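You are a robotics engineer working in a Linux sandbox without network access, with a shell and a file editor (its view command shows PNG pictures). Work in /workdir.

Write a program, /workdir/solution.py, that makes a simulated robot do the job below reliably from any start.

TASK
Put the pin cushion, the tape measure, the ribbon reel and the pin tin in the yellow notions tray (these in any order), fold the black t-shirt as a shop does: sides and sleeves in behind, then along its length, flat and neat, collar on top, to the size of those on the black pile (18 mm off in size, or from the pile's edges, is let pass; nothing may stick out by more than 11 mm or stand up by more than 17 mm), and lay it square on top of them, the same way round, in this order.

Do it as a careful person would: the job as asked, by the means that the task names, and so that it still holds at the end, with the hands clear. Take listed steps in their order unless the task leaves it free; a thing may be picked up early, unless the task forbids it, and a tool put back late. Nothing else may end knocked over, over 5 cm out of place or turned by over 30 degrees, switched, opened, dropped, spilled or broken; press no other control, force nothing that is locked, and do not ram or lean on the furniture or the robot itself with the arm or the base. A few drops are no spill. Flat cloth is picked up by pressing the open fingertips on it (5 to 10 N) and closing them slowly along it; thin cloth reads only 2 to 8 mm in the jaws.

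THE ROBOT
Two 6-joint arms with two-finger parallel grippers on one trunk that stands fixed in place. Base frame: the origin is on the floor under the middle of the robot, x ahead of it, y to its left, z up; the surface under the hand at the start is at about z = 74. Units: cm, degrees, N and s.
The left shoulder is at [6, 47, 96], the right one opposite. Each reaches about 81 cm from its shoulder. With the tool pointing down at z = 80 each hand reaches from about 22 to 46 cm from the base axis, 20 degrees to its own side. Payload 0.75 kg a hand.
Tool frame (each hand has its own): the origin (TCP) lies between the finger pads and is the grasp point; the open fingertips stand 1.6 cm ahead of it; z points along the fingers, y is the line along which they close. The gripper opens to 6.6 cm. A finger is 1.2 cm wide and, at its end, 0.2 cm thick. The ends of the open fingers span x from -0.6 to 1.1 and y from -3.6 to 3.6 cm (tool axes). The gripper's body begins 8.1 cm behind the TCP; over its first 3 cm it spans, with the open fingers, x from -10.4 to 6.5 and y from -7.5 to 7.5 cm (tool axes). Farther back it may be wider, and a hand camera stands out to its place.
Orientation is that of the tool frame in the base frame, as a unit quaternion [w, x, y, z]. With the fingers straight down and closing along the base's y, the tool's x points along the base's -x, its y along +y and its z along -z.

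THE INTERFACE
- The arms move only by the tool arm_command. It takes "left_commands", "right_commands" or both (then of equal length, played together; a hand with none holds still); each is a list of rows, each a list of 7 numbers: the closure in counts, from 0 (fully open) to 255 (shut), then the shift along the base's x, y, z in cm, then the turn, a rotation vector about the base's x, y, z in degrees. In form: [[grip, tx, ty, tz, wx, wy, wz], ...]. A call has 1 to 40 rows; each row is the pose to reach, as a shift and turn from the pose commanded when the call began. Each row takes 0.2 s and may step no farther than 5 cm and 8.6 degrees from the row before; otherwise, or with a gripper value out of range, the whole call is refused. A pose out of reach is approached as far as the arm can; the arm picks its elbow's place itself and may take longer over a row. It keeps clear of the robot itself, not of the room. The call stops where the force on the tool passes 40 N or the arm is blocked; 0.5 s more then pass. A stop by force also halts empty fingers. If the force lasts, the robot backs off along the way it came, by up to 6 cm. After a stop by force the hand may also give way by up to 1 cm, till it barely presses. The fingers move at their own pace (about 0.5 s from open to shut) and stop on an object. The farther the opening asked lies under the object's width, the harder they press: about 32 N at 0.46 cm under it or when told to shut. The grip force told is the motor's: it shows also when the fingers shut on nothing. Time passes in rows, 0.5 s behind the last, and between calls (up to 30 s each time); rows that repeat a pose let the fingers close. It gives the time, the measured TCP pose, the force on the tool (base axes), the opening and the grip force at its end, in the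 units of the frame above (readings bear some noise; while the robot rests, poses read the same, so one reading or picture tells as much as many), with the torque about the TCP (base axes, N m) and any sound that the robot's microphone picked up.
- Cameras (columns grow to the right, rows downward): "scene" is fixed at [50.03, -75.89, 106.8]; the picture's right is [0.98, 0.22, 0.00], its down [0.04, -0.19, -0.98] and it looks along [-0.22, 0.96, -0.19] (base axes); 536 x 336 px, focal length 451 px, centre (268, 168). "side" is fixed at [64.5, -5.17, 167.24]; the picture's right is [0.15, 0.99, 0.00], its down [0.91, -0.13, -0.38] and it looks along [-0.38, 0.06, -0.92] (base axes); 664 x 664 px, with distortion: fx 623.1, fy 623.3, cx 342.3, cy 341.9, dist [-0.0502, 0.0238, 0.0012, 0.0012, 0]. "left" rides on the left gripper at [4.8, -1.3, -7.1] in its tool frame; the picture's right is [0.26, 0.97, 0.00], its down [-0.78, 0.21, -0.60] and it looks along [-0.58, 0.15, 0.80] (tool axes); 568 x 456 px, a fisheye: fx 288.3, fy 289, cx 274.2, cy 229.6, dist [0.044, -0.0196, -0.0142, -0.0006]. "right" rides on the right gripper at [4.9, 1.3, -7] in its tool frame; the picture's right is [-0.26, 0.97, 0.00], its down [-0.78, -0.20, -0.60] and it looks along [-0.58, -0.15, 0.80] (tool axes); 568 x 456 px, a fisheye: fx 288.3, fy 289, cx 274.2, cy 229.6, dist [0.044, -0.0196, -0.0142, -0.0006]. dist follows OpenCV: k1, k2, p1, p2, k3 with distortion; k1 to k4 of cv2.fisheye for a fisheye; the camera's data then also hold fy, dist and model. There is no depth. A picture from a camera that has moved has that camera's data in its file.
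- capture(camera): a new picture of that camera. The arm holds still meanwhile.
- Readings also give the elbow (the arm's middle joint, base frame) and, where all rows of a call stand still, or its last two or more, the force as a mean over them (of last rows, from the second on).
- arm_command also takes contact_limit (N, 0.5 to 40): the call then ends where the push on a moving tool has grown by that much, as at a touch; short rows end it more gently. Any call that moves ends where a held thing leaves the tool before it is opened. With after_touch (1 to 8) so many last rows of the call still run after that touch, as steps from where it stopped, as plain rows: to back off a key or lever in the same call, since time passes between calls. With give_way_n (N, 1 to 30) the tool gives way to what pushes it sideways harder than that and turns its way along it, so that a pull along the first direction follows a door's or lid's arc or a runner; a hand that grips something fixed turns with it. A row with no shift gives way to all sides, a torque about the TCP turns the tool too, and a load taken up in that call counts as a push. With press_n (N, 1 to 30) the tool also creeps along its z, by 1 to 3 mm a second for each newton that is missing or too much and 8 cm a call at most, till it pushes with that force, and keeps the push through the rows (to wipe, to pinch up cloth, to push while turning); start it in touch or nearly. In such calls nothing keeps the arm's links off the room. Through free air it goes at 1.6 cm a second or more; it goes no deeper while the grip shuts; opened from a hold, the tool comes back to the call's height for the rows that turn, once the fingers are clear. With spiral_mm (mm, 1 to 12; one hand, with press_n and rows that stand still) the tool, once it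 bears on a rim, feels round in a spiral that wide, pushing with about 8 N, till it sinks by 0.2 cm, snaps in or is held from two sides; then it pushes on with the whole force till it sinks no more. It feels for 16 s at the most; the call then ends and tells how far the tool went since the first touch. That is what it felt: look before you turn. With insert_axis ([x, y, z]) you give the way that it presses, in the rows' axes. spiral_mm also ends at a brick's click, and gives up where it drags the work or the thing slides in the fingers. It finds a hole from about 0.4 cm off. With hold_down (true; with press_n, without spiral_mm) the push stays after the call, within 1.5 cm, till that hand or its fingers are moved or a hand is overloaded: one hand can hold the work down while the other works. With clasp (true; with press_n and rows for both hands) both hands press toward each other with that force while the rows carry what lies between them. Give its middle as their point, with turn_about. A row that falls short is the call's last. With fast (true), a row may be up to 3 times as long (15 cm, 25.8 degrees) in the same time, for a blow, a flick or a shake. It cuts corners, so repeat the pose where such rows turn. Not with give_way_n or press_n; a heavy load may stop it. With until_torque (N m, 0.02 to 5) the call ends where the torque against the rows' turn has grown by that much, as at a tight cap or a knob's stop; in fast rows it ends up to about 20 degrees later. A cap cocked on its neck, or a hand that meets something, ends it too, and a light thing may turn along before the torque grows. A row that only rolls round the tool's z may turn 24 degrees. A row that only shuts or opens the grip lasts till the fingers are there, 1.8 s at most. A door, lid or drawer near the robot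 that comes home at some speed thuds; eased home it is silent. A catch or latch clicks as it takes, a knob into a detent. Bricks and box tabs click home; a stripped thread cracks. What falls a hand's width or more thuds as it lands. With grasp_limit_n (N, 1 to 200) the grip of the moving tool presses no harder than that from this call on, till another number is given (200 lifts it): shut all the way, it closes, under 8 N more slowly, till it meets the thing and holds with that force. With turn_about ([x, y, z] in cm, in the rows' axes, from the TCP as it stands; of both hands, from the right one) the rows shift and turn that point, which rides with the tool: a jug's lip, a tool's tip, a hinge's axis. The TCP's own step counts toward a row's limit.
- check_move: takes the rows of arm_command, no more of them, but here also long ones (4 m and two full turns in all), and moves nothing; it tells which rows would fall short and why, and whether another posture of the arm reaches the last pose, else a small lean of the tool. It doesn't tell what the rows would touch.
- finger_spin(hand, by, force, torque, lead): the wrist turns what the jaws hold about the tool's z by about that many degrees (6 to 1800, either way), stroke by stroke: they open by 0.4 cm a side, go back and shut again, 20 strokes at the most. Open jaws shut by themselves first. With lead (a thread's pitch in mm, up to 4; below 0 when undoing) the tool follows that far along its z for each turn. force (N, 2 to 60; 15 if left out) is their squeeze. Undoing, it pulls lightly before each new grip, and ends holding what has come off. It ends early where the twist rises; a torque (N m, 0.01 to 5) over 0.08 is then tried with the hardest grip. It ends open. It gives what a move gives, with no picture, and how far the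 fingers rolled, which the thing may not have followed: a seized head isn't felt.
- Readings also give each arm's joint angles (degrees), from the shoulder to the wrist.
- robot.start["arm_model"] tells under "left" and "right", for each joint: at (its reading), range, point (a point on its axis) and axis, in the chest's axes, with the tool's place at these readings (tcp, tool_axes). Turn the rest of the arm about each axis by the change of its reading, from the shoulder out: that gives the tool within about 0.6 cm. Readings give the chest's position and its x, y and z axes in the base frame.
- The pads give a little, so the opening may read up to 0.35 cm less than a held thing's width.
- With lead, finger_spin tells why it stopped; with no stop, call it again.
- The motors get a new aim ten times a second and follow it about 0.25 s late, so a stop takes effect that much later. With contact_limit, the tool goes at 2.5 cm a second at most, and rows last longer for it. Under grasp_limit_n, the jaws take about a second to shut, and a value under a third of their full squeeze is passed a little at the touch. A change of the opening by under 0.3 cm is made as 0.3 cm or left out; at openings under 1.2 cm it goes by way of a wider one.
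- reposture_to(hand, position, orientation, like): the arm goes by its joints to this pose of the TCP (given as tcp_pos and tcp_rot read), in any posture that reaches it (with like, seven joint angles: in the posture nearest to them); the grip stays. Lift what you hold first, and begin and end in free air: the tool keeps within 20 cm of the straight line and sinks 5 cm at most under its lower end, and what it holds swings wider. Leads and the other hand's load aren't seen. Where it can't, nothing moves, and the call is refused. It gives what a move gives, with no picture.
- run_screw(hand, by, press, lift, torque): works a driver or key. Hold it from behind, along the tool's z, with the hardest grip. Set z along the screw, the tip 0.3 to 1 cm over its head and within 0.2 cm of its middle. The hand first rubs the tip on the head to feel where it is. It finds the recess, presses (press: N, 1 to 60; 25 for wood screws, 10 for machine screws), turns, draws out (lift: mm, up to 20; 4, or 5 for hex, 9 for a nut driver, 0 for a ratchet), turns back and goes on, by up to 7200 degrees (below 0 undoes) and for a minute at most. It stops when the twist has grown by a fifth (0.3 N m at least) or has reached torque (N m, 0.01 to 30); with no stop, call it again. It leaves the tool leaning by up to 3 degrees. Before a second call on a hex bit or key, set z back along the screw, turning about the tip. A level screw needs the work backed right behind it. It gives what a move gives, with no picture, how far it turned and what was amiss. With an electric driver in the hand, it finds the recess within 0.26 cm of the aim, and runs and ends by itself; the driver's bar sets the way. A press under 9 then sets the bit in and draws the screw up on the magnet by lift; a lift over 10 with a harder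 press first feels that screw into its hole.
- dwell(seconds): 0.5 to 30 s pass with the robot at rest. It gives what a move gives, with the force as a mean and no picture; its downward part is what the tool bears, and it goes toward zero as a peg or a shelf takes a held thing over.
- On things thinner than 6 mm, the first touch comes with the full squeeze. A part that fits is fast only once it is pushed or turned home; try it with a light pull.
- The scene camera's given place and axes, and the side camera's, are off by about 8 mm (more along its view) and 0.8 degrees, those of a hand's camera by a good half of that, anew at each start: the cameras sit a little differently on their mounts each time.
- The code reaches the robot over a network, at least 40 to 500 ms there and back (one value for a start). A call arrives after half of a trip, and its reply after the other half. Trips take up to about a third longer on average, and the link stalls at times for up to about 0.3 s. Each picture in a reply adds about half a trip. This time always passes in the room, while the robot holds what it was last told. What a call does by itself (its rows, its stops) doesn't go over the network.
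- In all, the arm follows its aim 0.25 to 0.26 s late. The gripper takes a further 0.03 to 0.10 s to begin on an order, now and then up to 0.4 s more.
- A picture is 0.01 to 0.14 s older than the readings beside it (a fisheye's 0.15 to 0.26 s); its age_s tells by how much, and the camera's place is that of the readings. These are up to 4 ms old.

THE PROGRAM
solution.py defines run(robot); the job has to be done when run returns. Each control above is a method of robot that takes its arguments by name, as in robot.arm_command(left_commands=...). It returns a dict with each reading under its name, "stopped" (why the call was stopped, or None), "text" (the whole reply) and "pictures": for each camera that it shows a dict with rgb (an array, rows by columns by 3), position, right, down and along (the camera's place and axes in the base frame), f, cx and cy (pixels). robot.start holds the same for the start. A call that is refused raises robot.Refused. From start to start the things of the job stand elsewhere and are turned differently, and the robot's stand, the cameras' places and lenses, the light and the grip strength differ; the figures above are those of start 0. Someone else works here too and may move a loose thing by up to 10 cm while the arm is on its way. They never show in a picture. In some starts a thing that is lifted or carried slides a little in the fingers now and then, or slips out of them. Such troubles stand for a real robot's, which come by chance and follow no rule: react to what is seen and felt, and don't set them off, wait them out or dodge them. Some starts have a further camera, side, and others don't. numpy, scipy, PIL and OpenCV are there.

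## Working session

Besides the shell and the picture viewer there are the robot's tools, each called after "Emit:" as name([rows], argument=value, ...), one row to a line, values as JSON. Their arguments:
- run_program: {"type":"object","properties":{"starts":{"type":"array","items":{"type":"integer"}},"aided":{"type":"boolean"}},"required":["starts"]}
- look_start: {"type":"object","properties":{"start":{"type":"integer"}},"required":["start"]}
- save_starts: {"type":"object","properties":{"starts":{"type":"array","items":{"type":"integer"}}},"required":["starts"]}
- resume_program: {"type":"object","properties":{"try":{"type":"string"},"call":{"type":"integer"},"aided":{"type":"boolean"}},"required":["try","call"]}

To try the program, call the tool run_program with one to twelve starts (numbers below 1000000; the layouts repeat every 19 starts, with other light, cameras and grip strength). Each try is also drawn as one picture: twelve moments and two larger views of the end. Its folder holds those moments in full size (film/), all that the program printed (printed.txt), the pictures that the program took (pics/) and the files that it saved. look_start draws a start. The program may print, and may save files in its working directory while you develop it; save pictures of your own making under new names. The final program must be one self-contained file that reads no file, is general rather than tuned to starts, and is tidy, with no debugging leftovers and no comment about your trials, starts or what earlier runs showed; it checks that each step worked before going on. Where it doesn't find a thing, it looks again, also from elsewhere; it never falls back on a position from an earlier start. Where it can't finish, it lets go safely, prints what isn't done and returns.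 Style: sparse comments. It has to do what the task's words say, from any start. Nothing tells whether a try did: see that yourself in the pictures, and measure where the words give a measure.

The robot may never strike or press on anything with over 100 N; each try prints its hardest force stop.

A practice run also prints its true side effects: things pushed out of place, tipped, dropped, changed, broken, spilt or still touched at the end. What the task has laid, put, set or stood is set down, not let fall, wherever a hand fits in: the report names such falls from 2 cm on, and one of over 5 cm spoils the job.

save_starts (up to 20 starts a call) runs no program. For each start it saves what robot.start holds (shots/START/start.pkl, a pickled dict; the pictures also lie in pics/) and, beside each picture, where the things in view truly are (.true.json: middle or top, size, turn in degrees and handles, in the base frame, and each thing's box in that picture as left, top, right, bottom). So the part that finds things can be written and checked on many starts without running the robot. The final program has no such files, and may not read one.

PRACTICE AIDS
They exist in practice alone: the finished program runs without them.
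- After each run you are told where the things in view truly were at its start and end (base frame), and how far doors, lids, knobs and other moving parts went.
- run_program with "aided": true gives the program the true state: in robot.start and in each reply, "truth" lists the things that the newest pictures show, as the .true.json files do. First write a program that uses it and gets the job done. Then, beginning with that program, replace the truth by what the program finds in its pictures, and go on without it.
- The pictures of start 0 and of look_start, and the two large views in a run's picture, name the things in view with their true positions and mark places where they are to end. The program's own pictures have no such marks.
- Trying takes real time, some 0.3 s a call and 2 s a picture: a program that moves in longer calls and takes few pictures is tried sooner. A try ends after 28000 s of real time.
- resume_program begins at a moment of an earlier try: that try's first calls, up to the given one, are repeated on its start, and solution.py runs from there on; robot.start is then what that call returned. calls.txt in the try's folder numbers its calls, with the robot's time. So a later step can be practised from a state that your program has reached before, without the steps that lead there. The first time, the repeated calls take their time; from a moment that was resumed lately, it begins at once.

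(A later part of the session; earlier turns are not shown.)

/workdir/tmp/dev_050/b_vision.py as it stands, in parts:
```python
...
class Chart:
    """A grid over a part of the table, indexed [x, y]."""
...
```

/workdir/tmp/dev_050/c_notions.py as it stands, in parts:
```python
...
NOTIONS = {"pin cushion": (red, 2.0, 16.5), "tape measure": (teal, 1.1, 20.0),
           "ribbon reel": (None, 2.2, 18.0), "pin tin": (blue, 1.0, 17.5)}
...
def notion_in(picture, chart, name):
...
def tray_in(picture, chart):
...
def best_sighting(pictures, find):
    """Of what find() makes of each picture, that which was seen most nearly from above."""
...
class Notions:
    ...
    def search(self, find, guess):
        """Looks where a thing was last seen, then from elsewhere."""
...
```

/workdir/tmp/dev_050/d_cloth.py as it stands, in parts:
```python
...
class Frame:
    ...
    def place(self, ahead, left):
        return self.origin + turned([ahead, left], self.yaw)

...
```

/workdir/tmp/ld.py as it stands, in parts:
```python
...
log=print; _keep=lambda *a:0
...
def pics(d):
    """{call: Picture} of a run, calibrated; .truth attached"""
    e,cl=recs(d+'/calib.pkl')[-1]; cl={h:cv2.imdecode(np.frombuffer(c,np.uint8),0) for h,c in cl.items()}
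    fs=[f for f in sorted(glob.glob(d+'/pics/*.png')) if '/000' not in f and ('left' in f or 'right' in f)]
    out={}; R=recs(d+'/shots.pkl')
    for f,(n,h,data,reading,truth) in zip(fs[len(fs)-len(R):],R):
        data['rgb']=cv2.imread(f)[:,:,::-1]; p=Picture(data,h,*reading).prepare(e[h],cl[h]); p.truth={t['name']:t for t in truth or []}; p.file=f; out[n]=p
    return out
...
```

View /workdir/tmp/a.png

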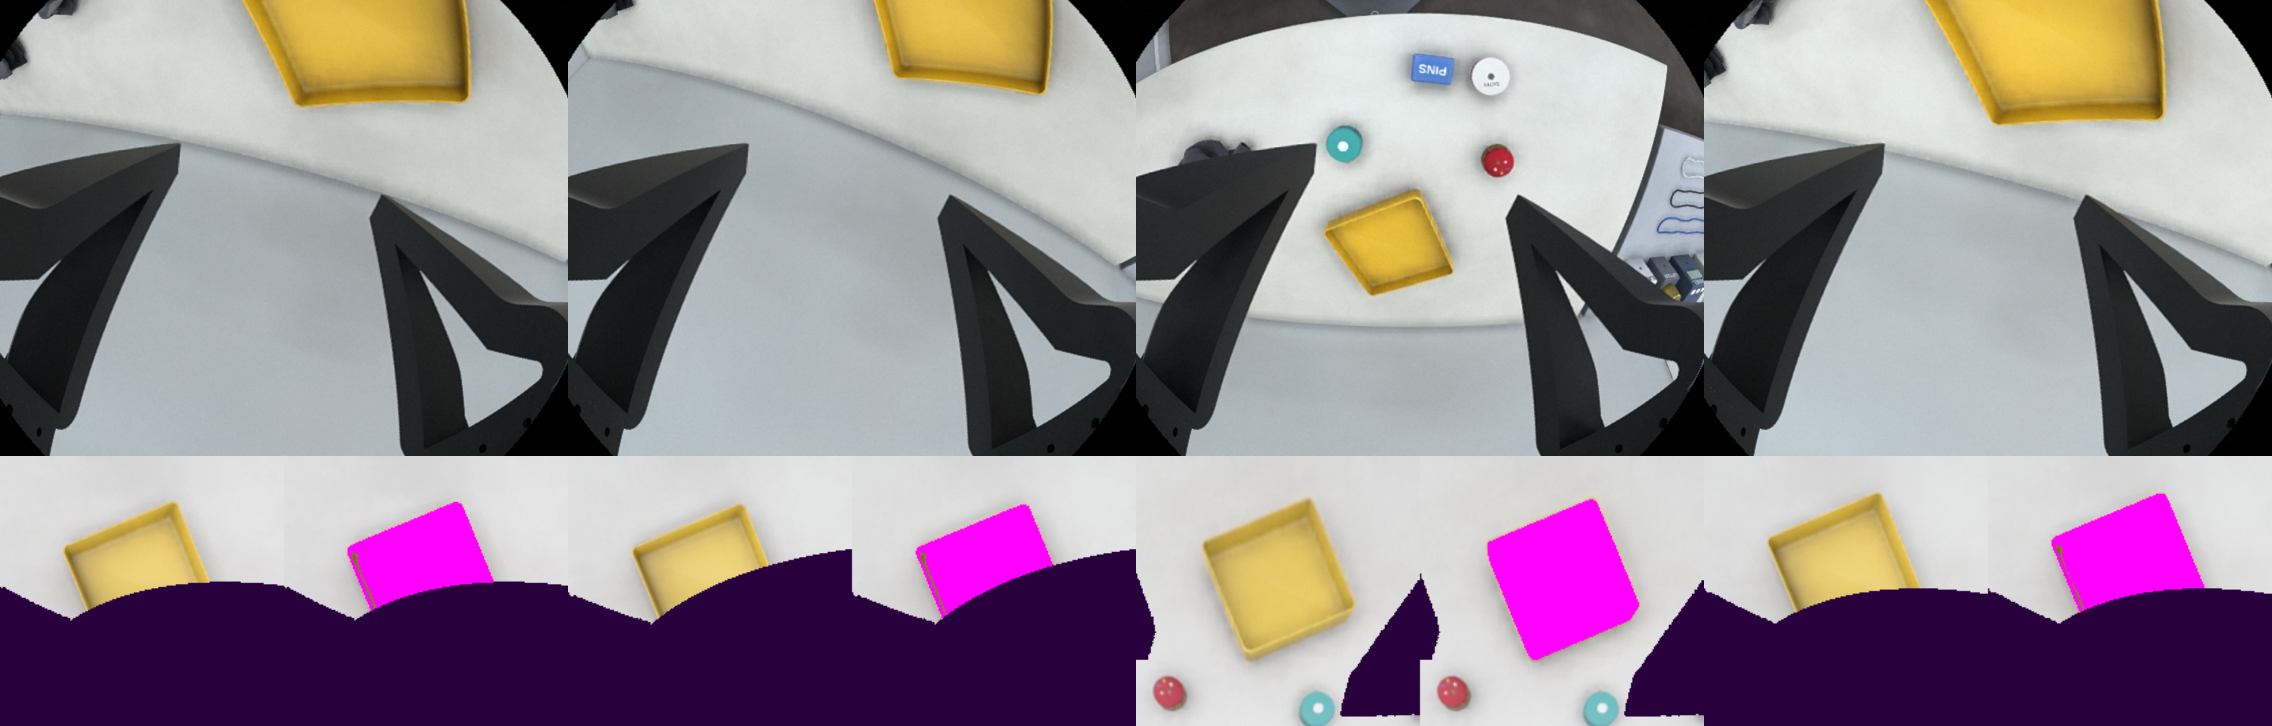

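```bash
cd /workdir; cat > tmp/tz.py <<'EOF'
exec(open('tmp/ld.py').read())
TR={3019:[(48.5,24.7),(46.1,3.1),(36.6,22.3),(36.0,15.0),(64.3,8.8)],3016:[(45.4,21.3),(39.8,12.6),(35.5,27.9),(48.3,2.0),(65.9,19.9)],3018:[(51,27.4),(45.3,17.7),(40.3,31.6),(47.5,10.4),(68.5,17.7)],
3009:[(45.4,26.9),(49.1,7.7),(35.7,12.6),(41.7,3.8),(67,14.4)],3003:[(52.1,26.9),(50.6,7.1),(36.3,27),(30.4,12.7),(65.8,16.6)],3010:[(44.6,26.8),(45.6,9.7),(42,18.3),(42.6,.4),(62.7,12.9)],
3017:[(33.7,22.6),(41.5,24.4),(45.3,38.1),(36.1,15.4),(61.4,16.3)],3002:[(36.3,24.5),(40.9,1.6),(35.2,12.5),(33.7,4.4),(52.1,22.6)],3005:[(46.9,21.3),(45.1,9),(34.4,23.9),(31.6,6.3),(61.5,12.9)],
3007:[(45,22.1),(39.1,6.8),(46.8,8.5),(33.8,14.9),(63.4,12.6)],3011:[(41.3,40.4),(31.7,29.1),(33.3,37.9),(30.8,16.8),(55.1,25.2)],3015:[(40.3,33.8),(31,11.4),(38.6,25.4),(31.3,23.6),(58.3,31.3)]}
if __name__=='__main__':
  for s in sorted(TR):
    d='runs/050_start%d'%s; P=pics(d); P=[P[k] for k in sorted(P)[:16]]; ch=Chart(18,85,-25,50,0.2)
    import re; t=open(d+'/log.txt').read()
    E=[best_sighting(P,lambda p:notion_in(p,ch,n)) for n in NOTIONS]+[best_sighting(P,lambda p:tray_in(p,ch))]
    print(s,re.search(r'calib (\d+)',t)[1],[np.round(e[0]-q,1).tolist() if e else None for e,q in zip(E,TR[s])])
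    if s==3019:
        for p in P:
            f=tray_in(p,ch); g=notion_in(p,ch,'tape measure')
            print('    ',p.hand,p.place.round(0),f and (f[0]-TR[s][4]).round(1),g and (g[0]-TR[s][1]).round(1))
EOF
python tmp/tz.py; grep -h "calib" runs/050*/log.txt | cut -c8-260
```

```text
3002 428 [[-0.5, -0.1], [-0.7, -0.2], [-0.5, -0.0], [-0.5, -0.2], [-0.2, 0.1]]
3003 470 [[-1.0, -0.3], [-1.3, -0.0], [-0.9, -0.2], [-1.0, -0.2], [-0.7, -0.3]]
3005 545 [[0.5, -0.8], [0.2, -0.6], [0.4, -0.6], [0.2, -0.6], [0.8, -1.2]]
3007 502 [[-0.1, -0.1], [-0.3, -0.3], [-0.2, -0.1], [-0.2, -0.2], [0.3, -0.1]]
3009 510 [[1.2, -0.6], [0.9, -0.8], [1.1, -0.6], [1.1, -0.7], [1.7, -0.8]]
3010 548 [[0.4, -0.5], [0.2, -0.5], [0.5, -0.5], [0.3, -0.6], [0.9, -0.7]]
3011 470 [[0.4, 0.3], [0.2, 0.2], [0.4, 0.2], [0.5, 0.2], [0.9, 0.6]]
3015 525 [[0.2, -0.4], [-0.2, -0.1], [0.0, -0.2], [0.0, -0.2], [0.5, -0.5]]
3016 574 [[-0.1, 0.5], [-0.1, 0.2], [-0.2, 0.4], [0.0, 0.3], [0.4, 0.8]]
3017 655 [[0.6, 0.0], [0.5, 0.2], [0.6, 0.1], [0.7, 0.2], [1.7, -0.1]]
3018 661 [[0.4, -0.4], [0.4, -0.4], [0.5, -0.4], [0.5, -0.4], [0.8, -0.9]]
3019 656 [[1.3, 0.2], [1.3, -0.1], [1.1, 0.0], [1.4, 0.1], [2.4, -0.2]]
     left [ 35.  50. 113.] None None
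     right [ 36. -50. 112.] None None
     left [ 41.  42. 104.] None None
     right [ 42. -42. 104.] None None
     left [ 39.  28. 117.] None [ 1.3 -0.2]
     right [ 39. -28. 117.] None [1.2 0.4]
     left [ 45.  19. 109.] [ 2.4 -0.2] None
     right [ 45. -19. 110.] None None
     left [ 23.  19. 100.] None [ 1.5 -0.2]
     right [ 23. -19. 100.] None None
     left [ 40.  24. 101.] None [ 1.2 -0.2]
     right [ 40. -24. 101.] None [1.3 0.6]
     left [ 42.  19. 106.] [ 2.4 -0.2] [ 1.2 -0.1]
     right [ 43. -19. 106.] [2.  1.4] [1.2 0.4]
     left [ 29.  14. 121.] [ 2.2 -0.1] [ 1.3 -0.1]
     right [ 29. -14. 121.] [1.9 0.8] [1.3 0.3]
calib 428 {'left': [0.12, -0.17, 0.02, -0.23, 1.56, -1.04, -0.02, -0.33, -0.01, -0.05, -0.2, -0.34], 'right': [0.3, -0.04, -0.03, -0.58, 1.43, -2.59, 0.05, -0.19, -0.1, 0.28, 0.05, -0.32]}
calib 470 {'left': [-0.4, 0.12, -0.28, 0.27, 2.81, 7.06, 0.31, 0.09, 0.27, -0.26, 0.12, -0.49], 'right': [-0.73, -0.08, 0.5, 3.13, 2.34, 0.79, -0.33, -0.55, 0.03, 0.39, 0.09, -0.01]}
calib 545 {'left': [0.15, -0.06, -0.23, -2.47, -1.58, -0.45, 0.29, 0.22, -0.08, -0.22, 0.44, 0.17], 'right': [-0.35, 0.07, 0.11, -1.03, 1.53, 0.0, 0.0, -0.23, 0.04, 0.17, -0.23, 0.19]}
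calib 502 {'left': [0.79, -0.34, 0.37, -2.2, 0.23, 2.35, -0.63, 0.4, 0.11, -0.98, 0.22, 0.29], 'right': [-0.12, 0.18, -0.16, 0.39, 0.8, -4.16, 0.14, 0.13, -0.19, -0.29, 0.06, 0.23]}
calib 510 {'left': [-0.17, 0.07, -0.44, -1.36, -3.55, 0.97, -0.17, -0.35, -0.03, -0.18, 0.47, 0.27], 'right': [-0.24, -0.14, -0.58, -1.23, -0.1, -2.86, -0.21, 0.05, -0.14, 0.05, 0.2, 0.03]}
calib 548 {'left': [0.86, 0.0, -0.46, -3.25, -0.8, 2.79, -0.11, -0.3, 0.03, -0.56, 0.67, -0.05], 'right': [0.82, -0.11, -0.25, -4.13, 0.35, 0.49, 0.15, -0.28, 0.06, 0.08, -0.28, 0.3]}
calib 470 {'left': [-0.85, 0.15, -0.38, 3.11, -0.67, 1.79, 0.05, 0.08, 0.11, -0.1, -0.2, -0.06], 'right': [-0.04, 0.01, 0.1, -0.38, -1.19, -0.36, -0.12, -0.04, -0.05, 0.09, 0.28, 0.05]}
calib 525 {'left': [-1.04, 0.4, -0.23, 1.32, -1.29, -0.93, -0.1, -0.08, -0.04, 0.24, -0.05, -0.55], 'right': [-0.27, 0.32, 0.21, -1.66, 1.34, 2.02, 0.17, -0.4, 0.06, -0.32, 0.06, 0.18]}
calib 574 {'left': [-0.28, -0.14, -0.24, 2.75, 1.47, 3.74, 0.24, 0.17, 0.11, 0.12, 0.25, -0.43], 'right': [0.14, 0.06, -0.27, -0.58, 1.05, 1.7, 0.24, -0.29, 0.01, -1.01, 0.16, -0.12]}
calib 655 {'left': [-0.91, -0.55, -0.15, 2.59, -0.92, -0.96, -0.11, -0.25, -0.05, -0.04, 0.1, -0.1], 'right': [-0.45, 0.16, -0.36, 0.46, -0.96, -2.32, -0.13, -0.1, -0.13, -0.28, 0.21, 0.14]}
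calib 661 {'left': [-1.21, 0.2, -0.22, 1.83, -2.1, 0.96, -0.24, 0.05, -0.01, -0.28, 0.39, -0.44], 'right': [-0.23, -0.08, 0.01, -1.1, 0.73, -0.46, 0.38, 0.05, -0.06, -0.12, 0.26, -0.14]}
calib 656 {'left': [0.84, -0.14, -0.94, -1.58, -1.06, -1.54, 0.41, 0.26, -0.05, -0.58, 0.09, 0.49], 'right': [-0.5, 0.21, -0.82, 1.81, -3.38, -1.14, -0.62, -0.13, -0.05, -0.67, -0.17, 0.3]}
```

```bash
cd /workdir; wc -l dev/*.py; ls runs | tail -15; cat runs/050_start3018/log.txt | cut -c1-220 | tail -80
```

```text
     2 dev/_resume.py
   125 dev/_var.py
   310 dev/a_motion.py
   221 dev/b_vision.py
    58 dev/base0.py
   267 dev/c_notions.py
    65 dev/cal.py
    27 dev/cal2.py
    59 dev/cal3.py
    38 dev/cal4.py
    45 dev/cal5.py
    39 dev/cam.py
   215 dev/d_a_pile.py
   187 dev/d_cloth.py
   207 dev/d_spread.py
   106 dev/dbg.py
   365 dev/e_fold.py
    49 dev/exp1.py
    82 dev/exp10.py
    26 dev/exp11.py
    45 dev/exp12.py
    34 dev/exp13.py
    40 dev/exp14.py
    30 dev/exp15.py
    21 dev/exp16.py
    20 dev/exp17.py
     9 dev/exp18.py
    29 dev/exp19.py
    23 dev/exp2.py
    22 dev/exp20.py
    42 dev/exp21.py
    19 dev/exp22.py
    16 dev/exp23.py
    23 dev/exp24.py
    12 dev/exp25.py
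    16 dev/exp26.py
   111 dev/exp27.py
    33 dev/exp28.py
    20 dev/exp29.py
    19 dev/exp3.py
    25 dev/exp4.py
    19 dev/exp5.py
    28 dev/exp6.py
    60 dev/exp7.py
    21 dev/exp8.py
    38 dev/exp9.py
    39 dev/f_main.py
    51 dev/lib10.py
   178 dev/old_motion.py
    17 dev/resume.py
    28 dev/tex.py
  3581 total
049_start2029
049_start2030
049_start2031
050_start3002
050_start3003
050_start3005
050_start3007
050_start3009
050_start3010
050_start3011
050_start3015
050_start3016
050_start3017
050_start3018
050_start3019
[1839] #157 t=330.9 l 14 to [57.3, 13.6, 74.0] tilt 17 err [0.3, 0.6, 0.4] F [-4, 2, 6] w 5.7   
[1839] #157 t=330.9 r 14 to [37.4, -24.0, 74.2] tilt 0 err [-0.0, -0.0, 0.8] F [-1, -3, 13] w 5.64   
[1859] #158 t=333.0 l 6 to [57.3, 13.6, 74.3] tilt 17 err [0.3, 0.5, 0.2] F [-2, 1, 1] w 0.32 {'grasp_limit_n': 200}  
[1859] #158 t=333.0 r 6 to [37.4, -24.0, 74.5] tilt 0 err [-0.2, 0.2, 0.5] F [0, 1, 1] w 0.46 {'grasp_limit_n': 200}  
[1859] TOUCH left 61.22 0.0 -0.08
[1859] TOUCH right 38.95 0.0 -0.43
[1875] #159 t=334.9 l 5 to [57.3, 13.6, 92.0] tilt 19 err [0.4, 0.3, -0.6] F [0, 0, -1] w 0.32   
[1875] #159 t=334.9 r 5 to [37.4, -24.0, 92.0] tilt 0 err [-0.2, 0.2, 0.3] F [0, 0, -2] w 0.46   
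[1933] #160 t=342.0 l 31 to [37.5, 21.6, 76.0] tilt 9 err [0.0, 0.5, 0.1] F [-1, 1, 1] w 0.32   
[1933] #160 t=342.0 r 31 to [37.5, -21.6, 76.0] tilt 9 err [0.0, -0.0, 0.4] F [-1, -2, 1] w 0.46   
[1945] #161 t=343.6 l 3 to [37.5, 21.6, 83.0] tilt 9 err [0.1, 0.6, 0.1] F [0, 0, -2] w 4.02   
[1945] #161 t=343.6 r 3 to [37.5, -21.6, 83.0] tilt 9 err [0.0, -0.0, 0.6] F [0, 1, -2] w 3.94   
[1945] STEP
[1978] #162 t=346.6 l 10 to [39.0, 14.0, 112.0] tilt 2 err [0.3, 0.5, 0.1] F [-3, 3, -4] w 6.59   
[1978] #162 t=346.6 r 10 to [39.0, -14.0, 112.0] tilt 2 err [0.1, 0.1, 0.6] F [-4, -4, -4] w 6.59   
[1982] #163 pic left 
[1987] #164 pic right 
[2004] #165 t=349.9 l 7 to [39.0, 34.0, 112.0] tilt 0 err [0.3, 0.7, -0.1] F [4, -1, 2] w 6.59   
[2004] #165 t=349.9 r 7 to [39.0, -34.0, 112.0] tilt 0 err [-0.0, 0.3, 1.0] F [3, 2, 0] w 6.59   
[2008] #166 pic left 
[2013] #167 pic right 
[2026] #168 t=352.8 l 4 to [34.0, 32.0, 104.0] tilt 0 err [0.1, 0.6, 0.5] F [2, -1, 1] w 6.59   
[2037] #169 t=354.5 r 4 to [34.0, -32.0, 104.0] tilt 0 err [-0.2, 0.1, 0.9] F [2, 1, 2] w 6.59   
[2037] FAILED folding the shirt and laying it on the pile Traceback (most recent call last):
  File "solution.py", line 1781, in attempt
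    step()
    ~~~~^^
  File "solution.py", line 1759, in stack
    self.fold()
    ~~~~~~~~~^^
  File "solution.py", line 1602, in fold
    if frame := self.advance():
                ~~~~~~~~~~~~^^
  File "solution.py", line 1393, in advance
    self.survey()
    ~~~~~~~~~~~^^
  File "solution.py", line 1101, in survey
    raise Trouble("the shirt is not to be seen")
<run_path>.Trouble: the shirt is not to be seen

[2044] #170 t=355.7 l 2 to [34.0, 32.0, 104.0] tilt 0 err [0.1, 0.6, 0.4] F [3, -2, 1] w 6.59   
[2051] #171 t=356.9 r 2 to [34.0, -32.0, 104.0] tilt 0 err [-0.2, 0.0, 0.8] F [3, 2, 2] w 6.59   
[2064] #172 t=359.8 l 10 to [61.7, 40.1, 95.0] tilt 1 err [0.2, 0.6, 0.0] F [-7, 1, -1] w 6.59   
[2066] #173 pic left 
[2069] #174 t=363.9 l 14 to [56.3, 40.6, 81.0] tilt 21 err [0.0, 0.2, -0.2] F [0, 0, 0] w 2.62   
[2070] #175 t=365.2 l 2 to [56.3, 40.6, 75.0] tilt 21 err [0.0, 0.2, -0.3] F [1, 0, 1] w 2.62   
[2071] #176 t=366.3 l 1 to [56.3, 40.3, 75.3] tilt 21 err [0.0, 0.4, -0.6] F [0, -1, -1] w 2.62   
[2073] #177 t=367.6 l 1 to [56.3, 40.3, 75.3] tilt 21 err [-0.1, 0.4, -0.6] F [-1, -1, 0] w 0.24 {'grasp_limit_n': 200}  
[2079] #178 t=372.3 l 19 to [62.4, 12.4, 75.6] tilt 20 err [-0.3, 0.4, -0.2] F [-6, 3, -1] w 0.24   
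[2081] #179 t=373.3 l 1 to [62.4, 12.4, 75.0] tilt 20 err [0.0, 0.3, -0.0] F [-1, 0, -1] w 0.24   
[2083] #180 t=374.4 l 1 to [62.4, 12.0, 75.0] tilt 22 err [0.1, 0.7, -0.3] F [7, -4, -1] w 0.24   
[2085] #181 t=376.5 l 1 to [62.4, 12.0, 75.0] tilt 22 err [0.1, 0.7, -0.3] F [4, -2, 0] w 2.62   
[2086] #182 t=377.8 l 2 to [62.4, 12.0, 82.0] tilt 22 err [0.0, 0.3, -0.2] F [1, -1, -2] w 2.62   
[2088] #183 t=380.4 l 9 to [66.4, 17.1, 95.0] tilt 29 err [0.1, 0.4, 0.0] F [0, 0, -2] w 6.59   
[2089] #184 pic left 
[2091] #185 t=382.6 l 4 to [65.8, 17.1, 101.0] tilt 34 err [0.2, 0.5, -0.3] F [4, -2, -1] w 6.59   
[2092] #186 pic left 
[2094] #187 t=385.7 l 9 to [38.1, 13.0, 105.0] tilt 0 err [0.3, 0.5, -0.2] F [2, -2, 1] w 6.59   
[2096] #188 pic left 
[2097] #189 t=388.3 l 6 to [34.0, 32.0, 104.0] tilt 0 err [0.4, 0.2, 0.2] F [3, -2, 2] w 6.59   
[2098] #190 t=389.6 r 2 to [34.0, -32.0, 104.0] tilt 0 err [-0.3, 0.0, 0.9] F [1, 1, 0] w 6.59   
[2101] #191 t=392.9 l 12 to [66.8, 17.3, 95.0] tilt 31 err [0.4, 0.3, 0.0] F [-6, 3, 0] w 6.59   
[2103] #192 pic left 
[2105] #193 t=395.2 l 4 to [66.2, 17.4, 101.0] tilt 36 err [0.3, 0.6, -0.6] F [0, 0, -1] w 6.59   
[2106] #194 pic left 
[2109] #195 t=398.6 l 10 to [38.1, 13.0, 105.0] tilt 0 err [0.2, 0.4, -0.2] F [-1, -1, -1] w 6.59   
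[2111] #196 pic left 
[2114] #197 t=401.9 l 10 to [66.8, 17.6, 95.0] tilt 31 err [0.2, 0.6, -0.2] F [-6, 3, -1] w 6.59   
[2115] #198 pic left 
[2117] #199 t=404.2 l 4 to [62.1, 18.9, 95.0] tilt 19 err [0.0, 0.5, -0.5] F [6, -2, 1] w 6.59   
[2119] #200 pic left 
[2120] #201 t=406.0 r 2 to [34.0, -32.0, 104.0] tilt 0 err [-0.3, 0.0, 0.9] F [0, -1, -1] w 6.59   
[2122] #202 t=408.7 l 9 to [34.0, 32.0, 104.0] tilt 0 err [0.2, 0.2, 0.2] F [3, 0, 0] w 6.59   
[2122] END
[2124] #203 t=411.5 r 10 to [56.1, -53.5, 111.0] tilt 10 err [0.1, 0.0, 0.4] F [-5, 1, -3] w 6.59   
[2126] #204 pic right 
[2127] #205 pic side 
[2128] #206 pic scene 
[2130] #207 t=415.7 r 9 to [34.0, -32.0, 104.0] tilt 0 err [-0.2, -0.1, 0.9] F [2, 1, 2] w 6.59   
[2131] #208 t=417.0 l 2 to [34.0, 32.0, 104.0] tilt 0 err [-0.1, 0.3, 0.1] F [1, -1, 0] w 6.59   
```

```bash
cd /workdir; cat dev/d_a_pile.py
```

```text
# ---------------------------------------------------------------- the pile

SLAB, RIM, GYRATION = 2.07, 0.4, 10.2


def outline(chart, mask):
    contour = max(cv2.findContours(mask.astype(np.uint8), cv2.RETR_EXTERNAL, cv2.CHAIN_APPROX_NONE)[0], key=len)
    return chart.xy[contour[:, 0, 1], contour[:, 0, 0]]


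def long_axis(points):
    return heading(np.linalg.eigh(np.cov(points.T))[1][:, -1])


def fit_rectangle(layers, pose, size, give):
    """Pose (x, y, heading) and size of the rectangle that the nearest of each point's layers lies on."""
    def misses(v):
        off = off_square(layers, v[:2], v[2], v[3:] / 2).min(0)
        return np.r_[np.sign(off) * np.sqrt(np.log1p((off / 0.5) ** 2)), (v[:2] - pose[:2]), (v[3:] - size) / give]

    v = least_squares(misses, np.r_[pose, size], max_nfev=40).x
    return v[:3], v[3:]


def pushed(pose, size, face, lever, slant, travel, opening=JAWS):
    """The pile's pose, and the fingers' place and heading, after a push that far right of a face's middle."""
    half = np.where(face % 2, size[1], size[0]) / 2 + RIM
    turn = np.degrees(travel * (lever * np.cos(np.radians(slant)) - half * np.sin(np.radians(slant))) / GYRATION ** 2)
    way = pose[..., 2] + 90 * face + turn
    middle = pose[..., :2] + (travel * np.sinc(turn / 360))[..., None] * along(way + slant - turn / 2)
    lever = np.clip(lever, opening / 2 - 7.9, 7.9 - opening / 2)
    fingers = middle - half[..., None] * along(way) - lever[..., None] * along(way + 90)
    return np.concatenate([middle, (pose[..., 2] + turn)[..., None]], -1), fingers, way


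def strain(hand, fingers, way):
    """The price of a push in a heading: some where the fingers have to lean, much where they cannot get to."""
    offset = fingers - SHOULDER[hand][:2]
    reach = np.linalg.norm(offset, axis=-1)
    limit = 61.5 + np.clip(4.5 + 13 * (offset * along(way)).sum(-1) / reach, 0, 4.5)
    leaning_back = 0.2 * np.maximum(reach - limit, 0) ** 2 + 50 * (reach > 68)
    return 0.12 * np.maximum(reach - 59.5, 0) + leaning_back + 0.4 * np.maximum(29.5 - fingers[..., 0], 0) ** 2


class Pile:
    """The pile is beyond the left hand's reach, so it is slid to where both hands can lay the shirt on it, and back."""

    def __init__(self, arms, eyes, near, pose):
        self.arms, self.eyes, self.near = arms, eyes, near
        self.pose, self.size, self.height = np.array(pose, float), np.array([22.6, 20.2]), 3 * SLAB
        self.home, self.print, self.mark, self.beside, self.overhang = None, None, None, None, 0.0
        self.clearance, self.barred = 0.0, []
        self.station = np.array([np.clip(38, near + 8.5, near + 18.5), -2, 0])

    def corners(self):
        return self.pose[:2] + turned(SQUARE * self.size / 2, self.pose[2])

    def sight(self):
        """From a picture from above: the pile's outline and its print, and a function that places such points at a height."""
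        yaw = radial("right", self.pose) - 10
        picture, = self.eyes.look({"right": (at(self.pose[:2] - 7 * along(yaw), TABLE + 37), tool(yaw, -6))})
        chart = Chart.around(self.pose, 32, 0.2)
        colour, seen = picture.top(chart, TABLE)
        seen &= chart.x > self.near + 0.5
        if self.beside:
            seen &= off_square(chart.xy, *self.beside) > 0.6
        solid = ndimage.binary_fill_holes(chart.grown(chart.grown(dark(colour) & seen, 0.8), -0.8))
        blobs = chart.blobs(chart.grown(chart.grown(solid, -1.5), 1.5), 150)
        if not blobs:
            raise Trouble("the pile is not to be seen")
        blob = min(blobs, key=lambda b: norm(chart.xy[b].mean(0) - self.pose[:2]))
        blob = ndimage.binary_fill_holes(blob | chart.grown(chart.hull(chart.xy[blob]), -2.5))
        edge = outline(chart, blob)
        edge = edge[(chart.sample(chart.grown(seen, -0.8), edge) > 0.5) & (edge[:, 0] > self.near + 3.6)]
        bright = chart.grown(blob, -1.0) & seen & (shade(colour) > 1.25 * np.median(shade(colour)[blob]))
        patches = chart.blobs(chart.grown(chart.grown(bright, -0.6), 0.6), 15)
        foot, high = picture.place[:2], picture.place[2] - TABLE
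        return edge, chart.xy[patches[0]] if patches else [], lambda points, z: foot + (points - foot) * (1 - z / high)

    def measure(self):
        """Fits the pile's box to its outline, and notes the place and the axis of the print on top."""
        for _ in range(3):
            before = self.pose
            edge, patch, raised = self.sight()
            layers = np.array([raised(edge, z) for z in (1.0, self.height / 2, self.height - 0.8)])
            middle, _, yaw = cv2.minAreaRect(layers[1].astype(np.float32))
            axis = before[2] + wrap(long_axis(patch) - before[2], 180) if len(patch) else before[2]
            self.print = np.r_[raised(patch, self.height).mean(0), axis] if len(patch) else None
            guess = np.r_[middle, axis + wrap(yaw - axis, 90)] if self.top() is self.pose else self.top()
            self.pose, size = fit_rectangle(layers, guess, self.size + self.overhang, 0.4 if self.home is None else 0.02)
            self.size = size - self.overhang
            if norm(self.pose[:2] - before[:2]) < 4:
                break

    def find(self):
        """Measures the pile where it stands; the print lies toward the fold, away from the collar."""
        self.measure()
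        if self.print is not None:
            if (self.print[:2] - self.pose[:2]) @ along(self.pose[2]) > 0:
                self.pose[2] = wrap(self.pose[2] + 180)
            self.mark = np.r_[turned(self.print[:2] - self.pose[:2], -self.pose[2]), wrap(self.print[2] - self.pose[2], 180)]
        self.home = self.pose.copy()

    def top(self):
        """The pose of the top shirt, told by its print."""
        if self.mark is None or self.print is None:
            return self.pose
        yaw = self.pose[2] + wrap(self.print[2] - self.mark[2] - self.pose[2], 180)
        return np.r_[self.print[:2] - turned(self.mark[:2], yaw), yaw]

    def options(self, poses, pushes, goal):
        """For each pose and push: the pose that it leads to, its price, and the hand that makes it."""
        face, lever, slant, travel = pushes.T
        strains = np.zeros((2, len(poses), len(pushes)))
        for share in (0, 0.5, 1):
            ends, fingers, way = pushed(poses[:, None], self.size, face, lever, slant, share * travel)
            strains = np.maximum(strains, [strain(h, fingers - 2 * (share == 0) * along(way), way) for h in HANDS])
        strains[0] += 100 * (self.arms.grip["left"] == SHUT)
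        astray = (ends[..., 0] < min(self.near + 14, goal[0] - 2)) | (ends[..., 1] > max(goal[1], self.pose[1]) + 3)
        astray |= ends[..., 1] < min(goal[1], self.pose[1]) - 5
        if self.beside:
            astray |= (ends[..., 1] > -28) & (ends[..., 0] + 0.13 * np.abs(ends[..., 2]) > max(goal[0] + 3, self.pose[0] * (self.pose[1] > -28)))
        price = 1 + (0.015 + 0.0005 * abs(slant)) * travel + ((ends[..., 2] - poses[:, 2:]) / 100) ** 2 + strains.min(0)
        price += 0.06 * np.maximum(ends[..., 0] - goal[0] - 5, 0) + 50 * astray
        return ends, price, 1 - strains[::-1].argmin(0)

    def plan(self, goal, leeway):
        """The first push (hand, face, lever, slant, travel) on the cheapest way to a pose; None if no push is worth making."""
        def left_over(poses):
            return 1.5 * ((wrap(poses - goal) / leeway) ** 2).sum(-1)

        cell = leeway / 2
        travels = cell[1] * np.array([1, 2, 3, 4.5, 6, 8, 10.5, 14])
        pushes = np.array(list(product(range(4), np.linspace(-6.9, 6.9, 7), (-14, 0, 14), travels)))
        turns = pushed(np.zeros(3), self.size, *pushes.T)[0][:, 2]
        pushes = pushes[(abs(turns) < 75) & (pushes[:, 3] > np.where(pushes[:, 2], 7, 1.2))]
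        poses, costs, firsts = self.pose[None], np.zeros(1), np.zeros((1, 0))
        best, least, visited = None, left_over(self.pose), []
        for depth in range(9):
            ends, price, hands = self.options(poses, pushes, goal)
            for face, lever in self.barred * (depth == 0):
                price += 50 * (pushes[:, 0] == face) * (abs(pushes[:, 1] - lever) < 3)
            firsts = np.repeat(firsts, len(pushes), 0) if depth else np.c_[hands[0], pushes]
            poses, costs = ends.reshape(-1, 3), (costs[:, None] + price).ravel()
            total = costs + left_over(poses)
            if total.min() < least:
                best, least = firsts[total.argmin()], total.min()
            keep = np.flatnonzero((costs + 1 < least) & (costs < costs.min() + 7))
            keep = keep[np.argsort(costs[keep])]
            cells, cheapest = np.unique(np.round(wrap(poses[keep] - goal) / cell) @ [1, 1e3, 1e6], return_index=True)
            keep = keep[cheapest[~np.isin(cells, visited)]]
            keep, visited = keep[np.argsort(total[keep])[:2500]], np.r_[visited, cells]
            if not len(keep):
                break
            poses, costs, firsts = poses[keep], costs[keep], firsts[keep]
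        return None if best is None else (HANDS[int(best[0])], *best[1:])

    def push(self, hand, face, lever, slant, travel):
        """Pushes with the flanks of both open fingers, tips below the lowest shirt's rim, which also keeps the shirts in line."""
        arms = self.arms
        opening = JAWS
        for _ in range(2):
            ends, fingers, ways = pushed(self.pose, self.size, face, lever, slant, np.linspace(0, travel, 9), opening)
            fingers, ways = np.vstack([fingers[0] - 3 * along(ways[0]), fingers]), np.r_[ways[0], ways]
            flip = 180 * (abs(wrap(ways[5] - radial(hand, fingers[5]))) > 110)
            rots = [leaning(hand, at(xy, TABLE), tool(way + flip, 21, way)) for xy, way in zip(fingers, ways)]
            slopes = np.abs([rot.as_matrix()[2, :2] for rot in rots])
            opening = min(opening, 0.45 / (slopes[:, 1].max() + 1e-6))
        low = [TABLE + 0.4 + np.clip(0.015 * (50 - distance(hand, xy)), 0, 0.25) + self.clearance for xy in fingers]
        path = [(at(xy, z + slope @ [0.9, opening / 2]), rot, counts(opening)) for xy, z, rot, slope in zip(fingers, low, rots, slopes)]
        start, rot, _ = path[0]
        free = arms.move({hand: [(at(start, TABLE + 18), rot, counts(opening)), (start + 3 * UP, rot, None), path[0]]})
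        rise = 0.3 + arms.force(hand)[2] / arms.stiffness(hand) if arms.force(hand)[2] > 4.5 else 0
        free = free and rise < 1.3 and arms.move({hand: [(p + rise * UP, r, g) for p, r, g in path[not rise:]]}, step=1.4, turn=4, rest=1)
        self.clearance = min(0.7 * self.clearance + 0.3 * (rise > 0 or not free), 0.6)
        got = int(np.linalg.norm(fingers - arms.tip(hand)[:2], axis=1).argmin())
        end = arms.aim[hand][0] - at(2.5 * along(ways[got]), -0.3)
        arms.move({hand: [(end, None, None), (at(end, TABLE + 17), None, None)]})
        if hand == "left":
            arms.rest(hand)
        self.pose = ends[max(got - 1, 0)]
        self.measure()
        self.barred = [] if free and norm(self.pose[:2] - ends[0, :2]) > 0.3 * travel else self.barred + [(face, lever)]

    def slide(self, goal, leeway):
        """Pushes the pile to a pose; returns how many times the leeway is left."""
        self.barred = []
        for _ in range(14):
            push = self.plan(goal, leeway)
            if push is None or len(self.barred) > 3:
                break
            self.push(*push)
        return norm(wrap(self.pose - goal) / leeway)

    def fetch(self):
        """Brings the pile before the robot, with its collars away."""
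        if self.home is None:
            self.find()
        else:
            self.measure()
        if self.slide(self.station, np.array([1.7, 2.2, 8])) > 2.5:
            raise Trouble("the pile could not be slid within reach")

    def topped(self, size):
        """Notes that one more shirt, of that size, lies on the pile."""
        self.overhang, self.height, self.mark = np.maximum(size - self.size, 0), self.height + SLAB, None

    def put_back(self):
        if self.home is not None:
            self.measure()
            self.slide(self.home, np.array([4, 4, 16]))
            if self.slide(self.home, np.array([1.5, 1.5, 6])) > 3:
                raise Trouble("the pile could not be slid back to its place")
```

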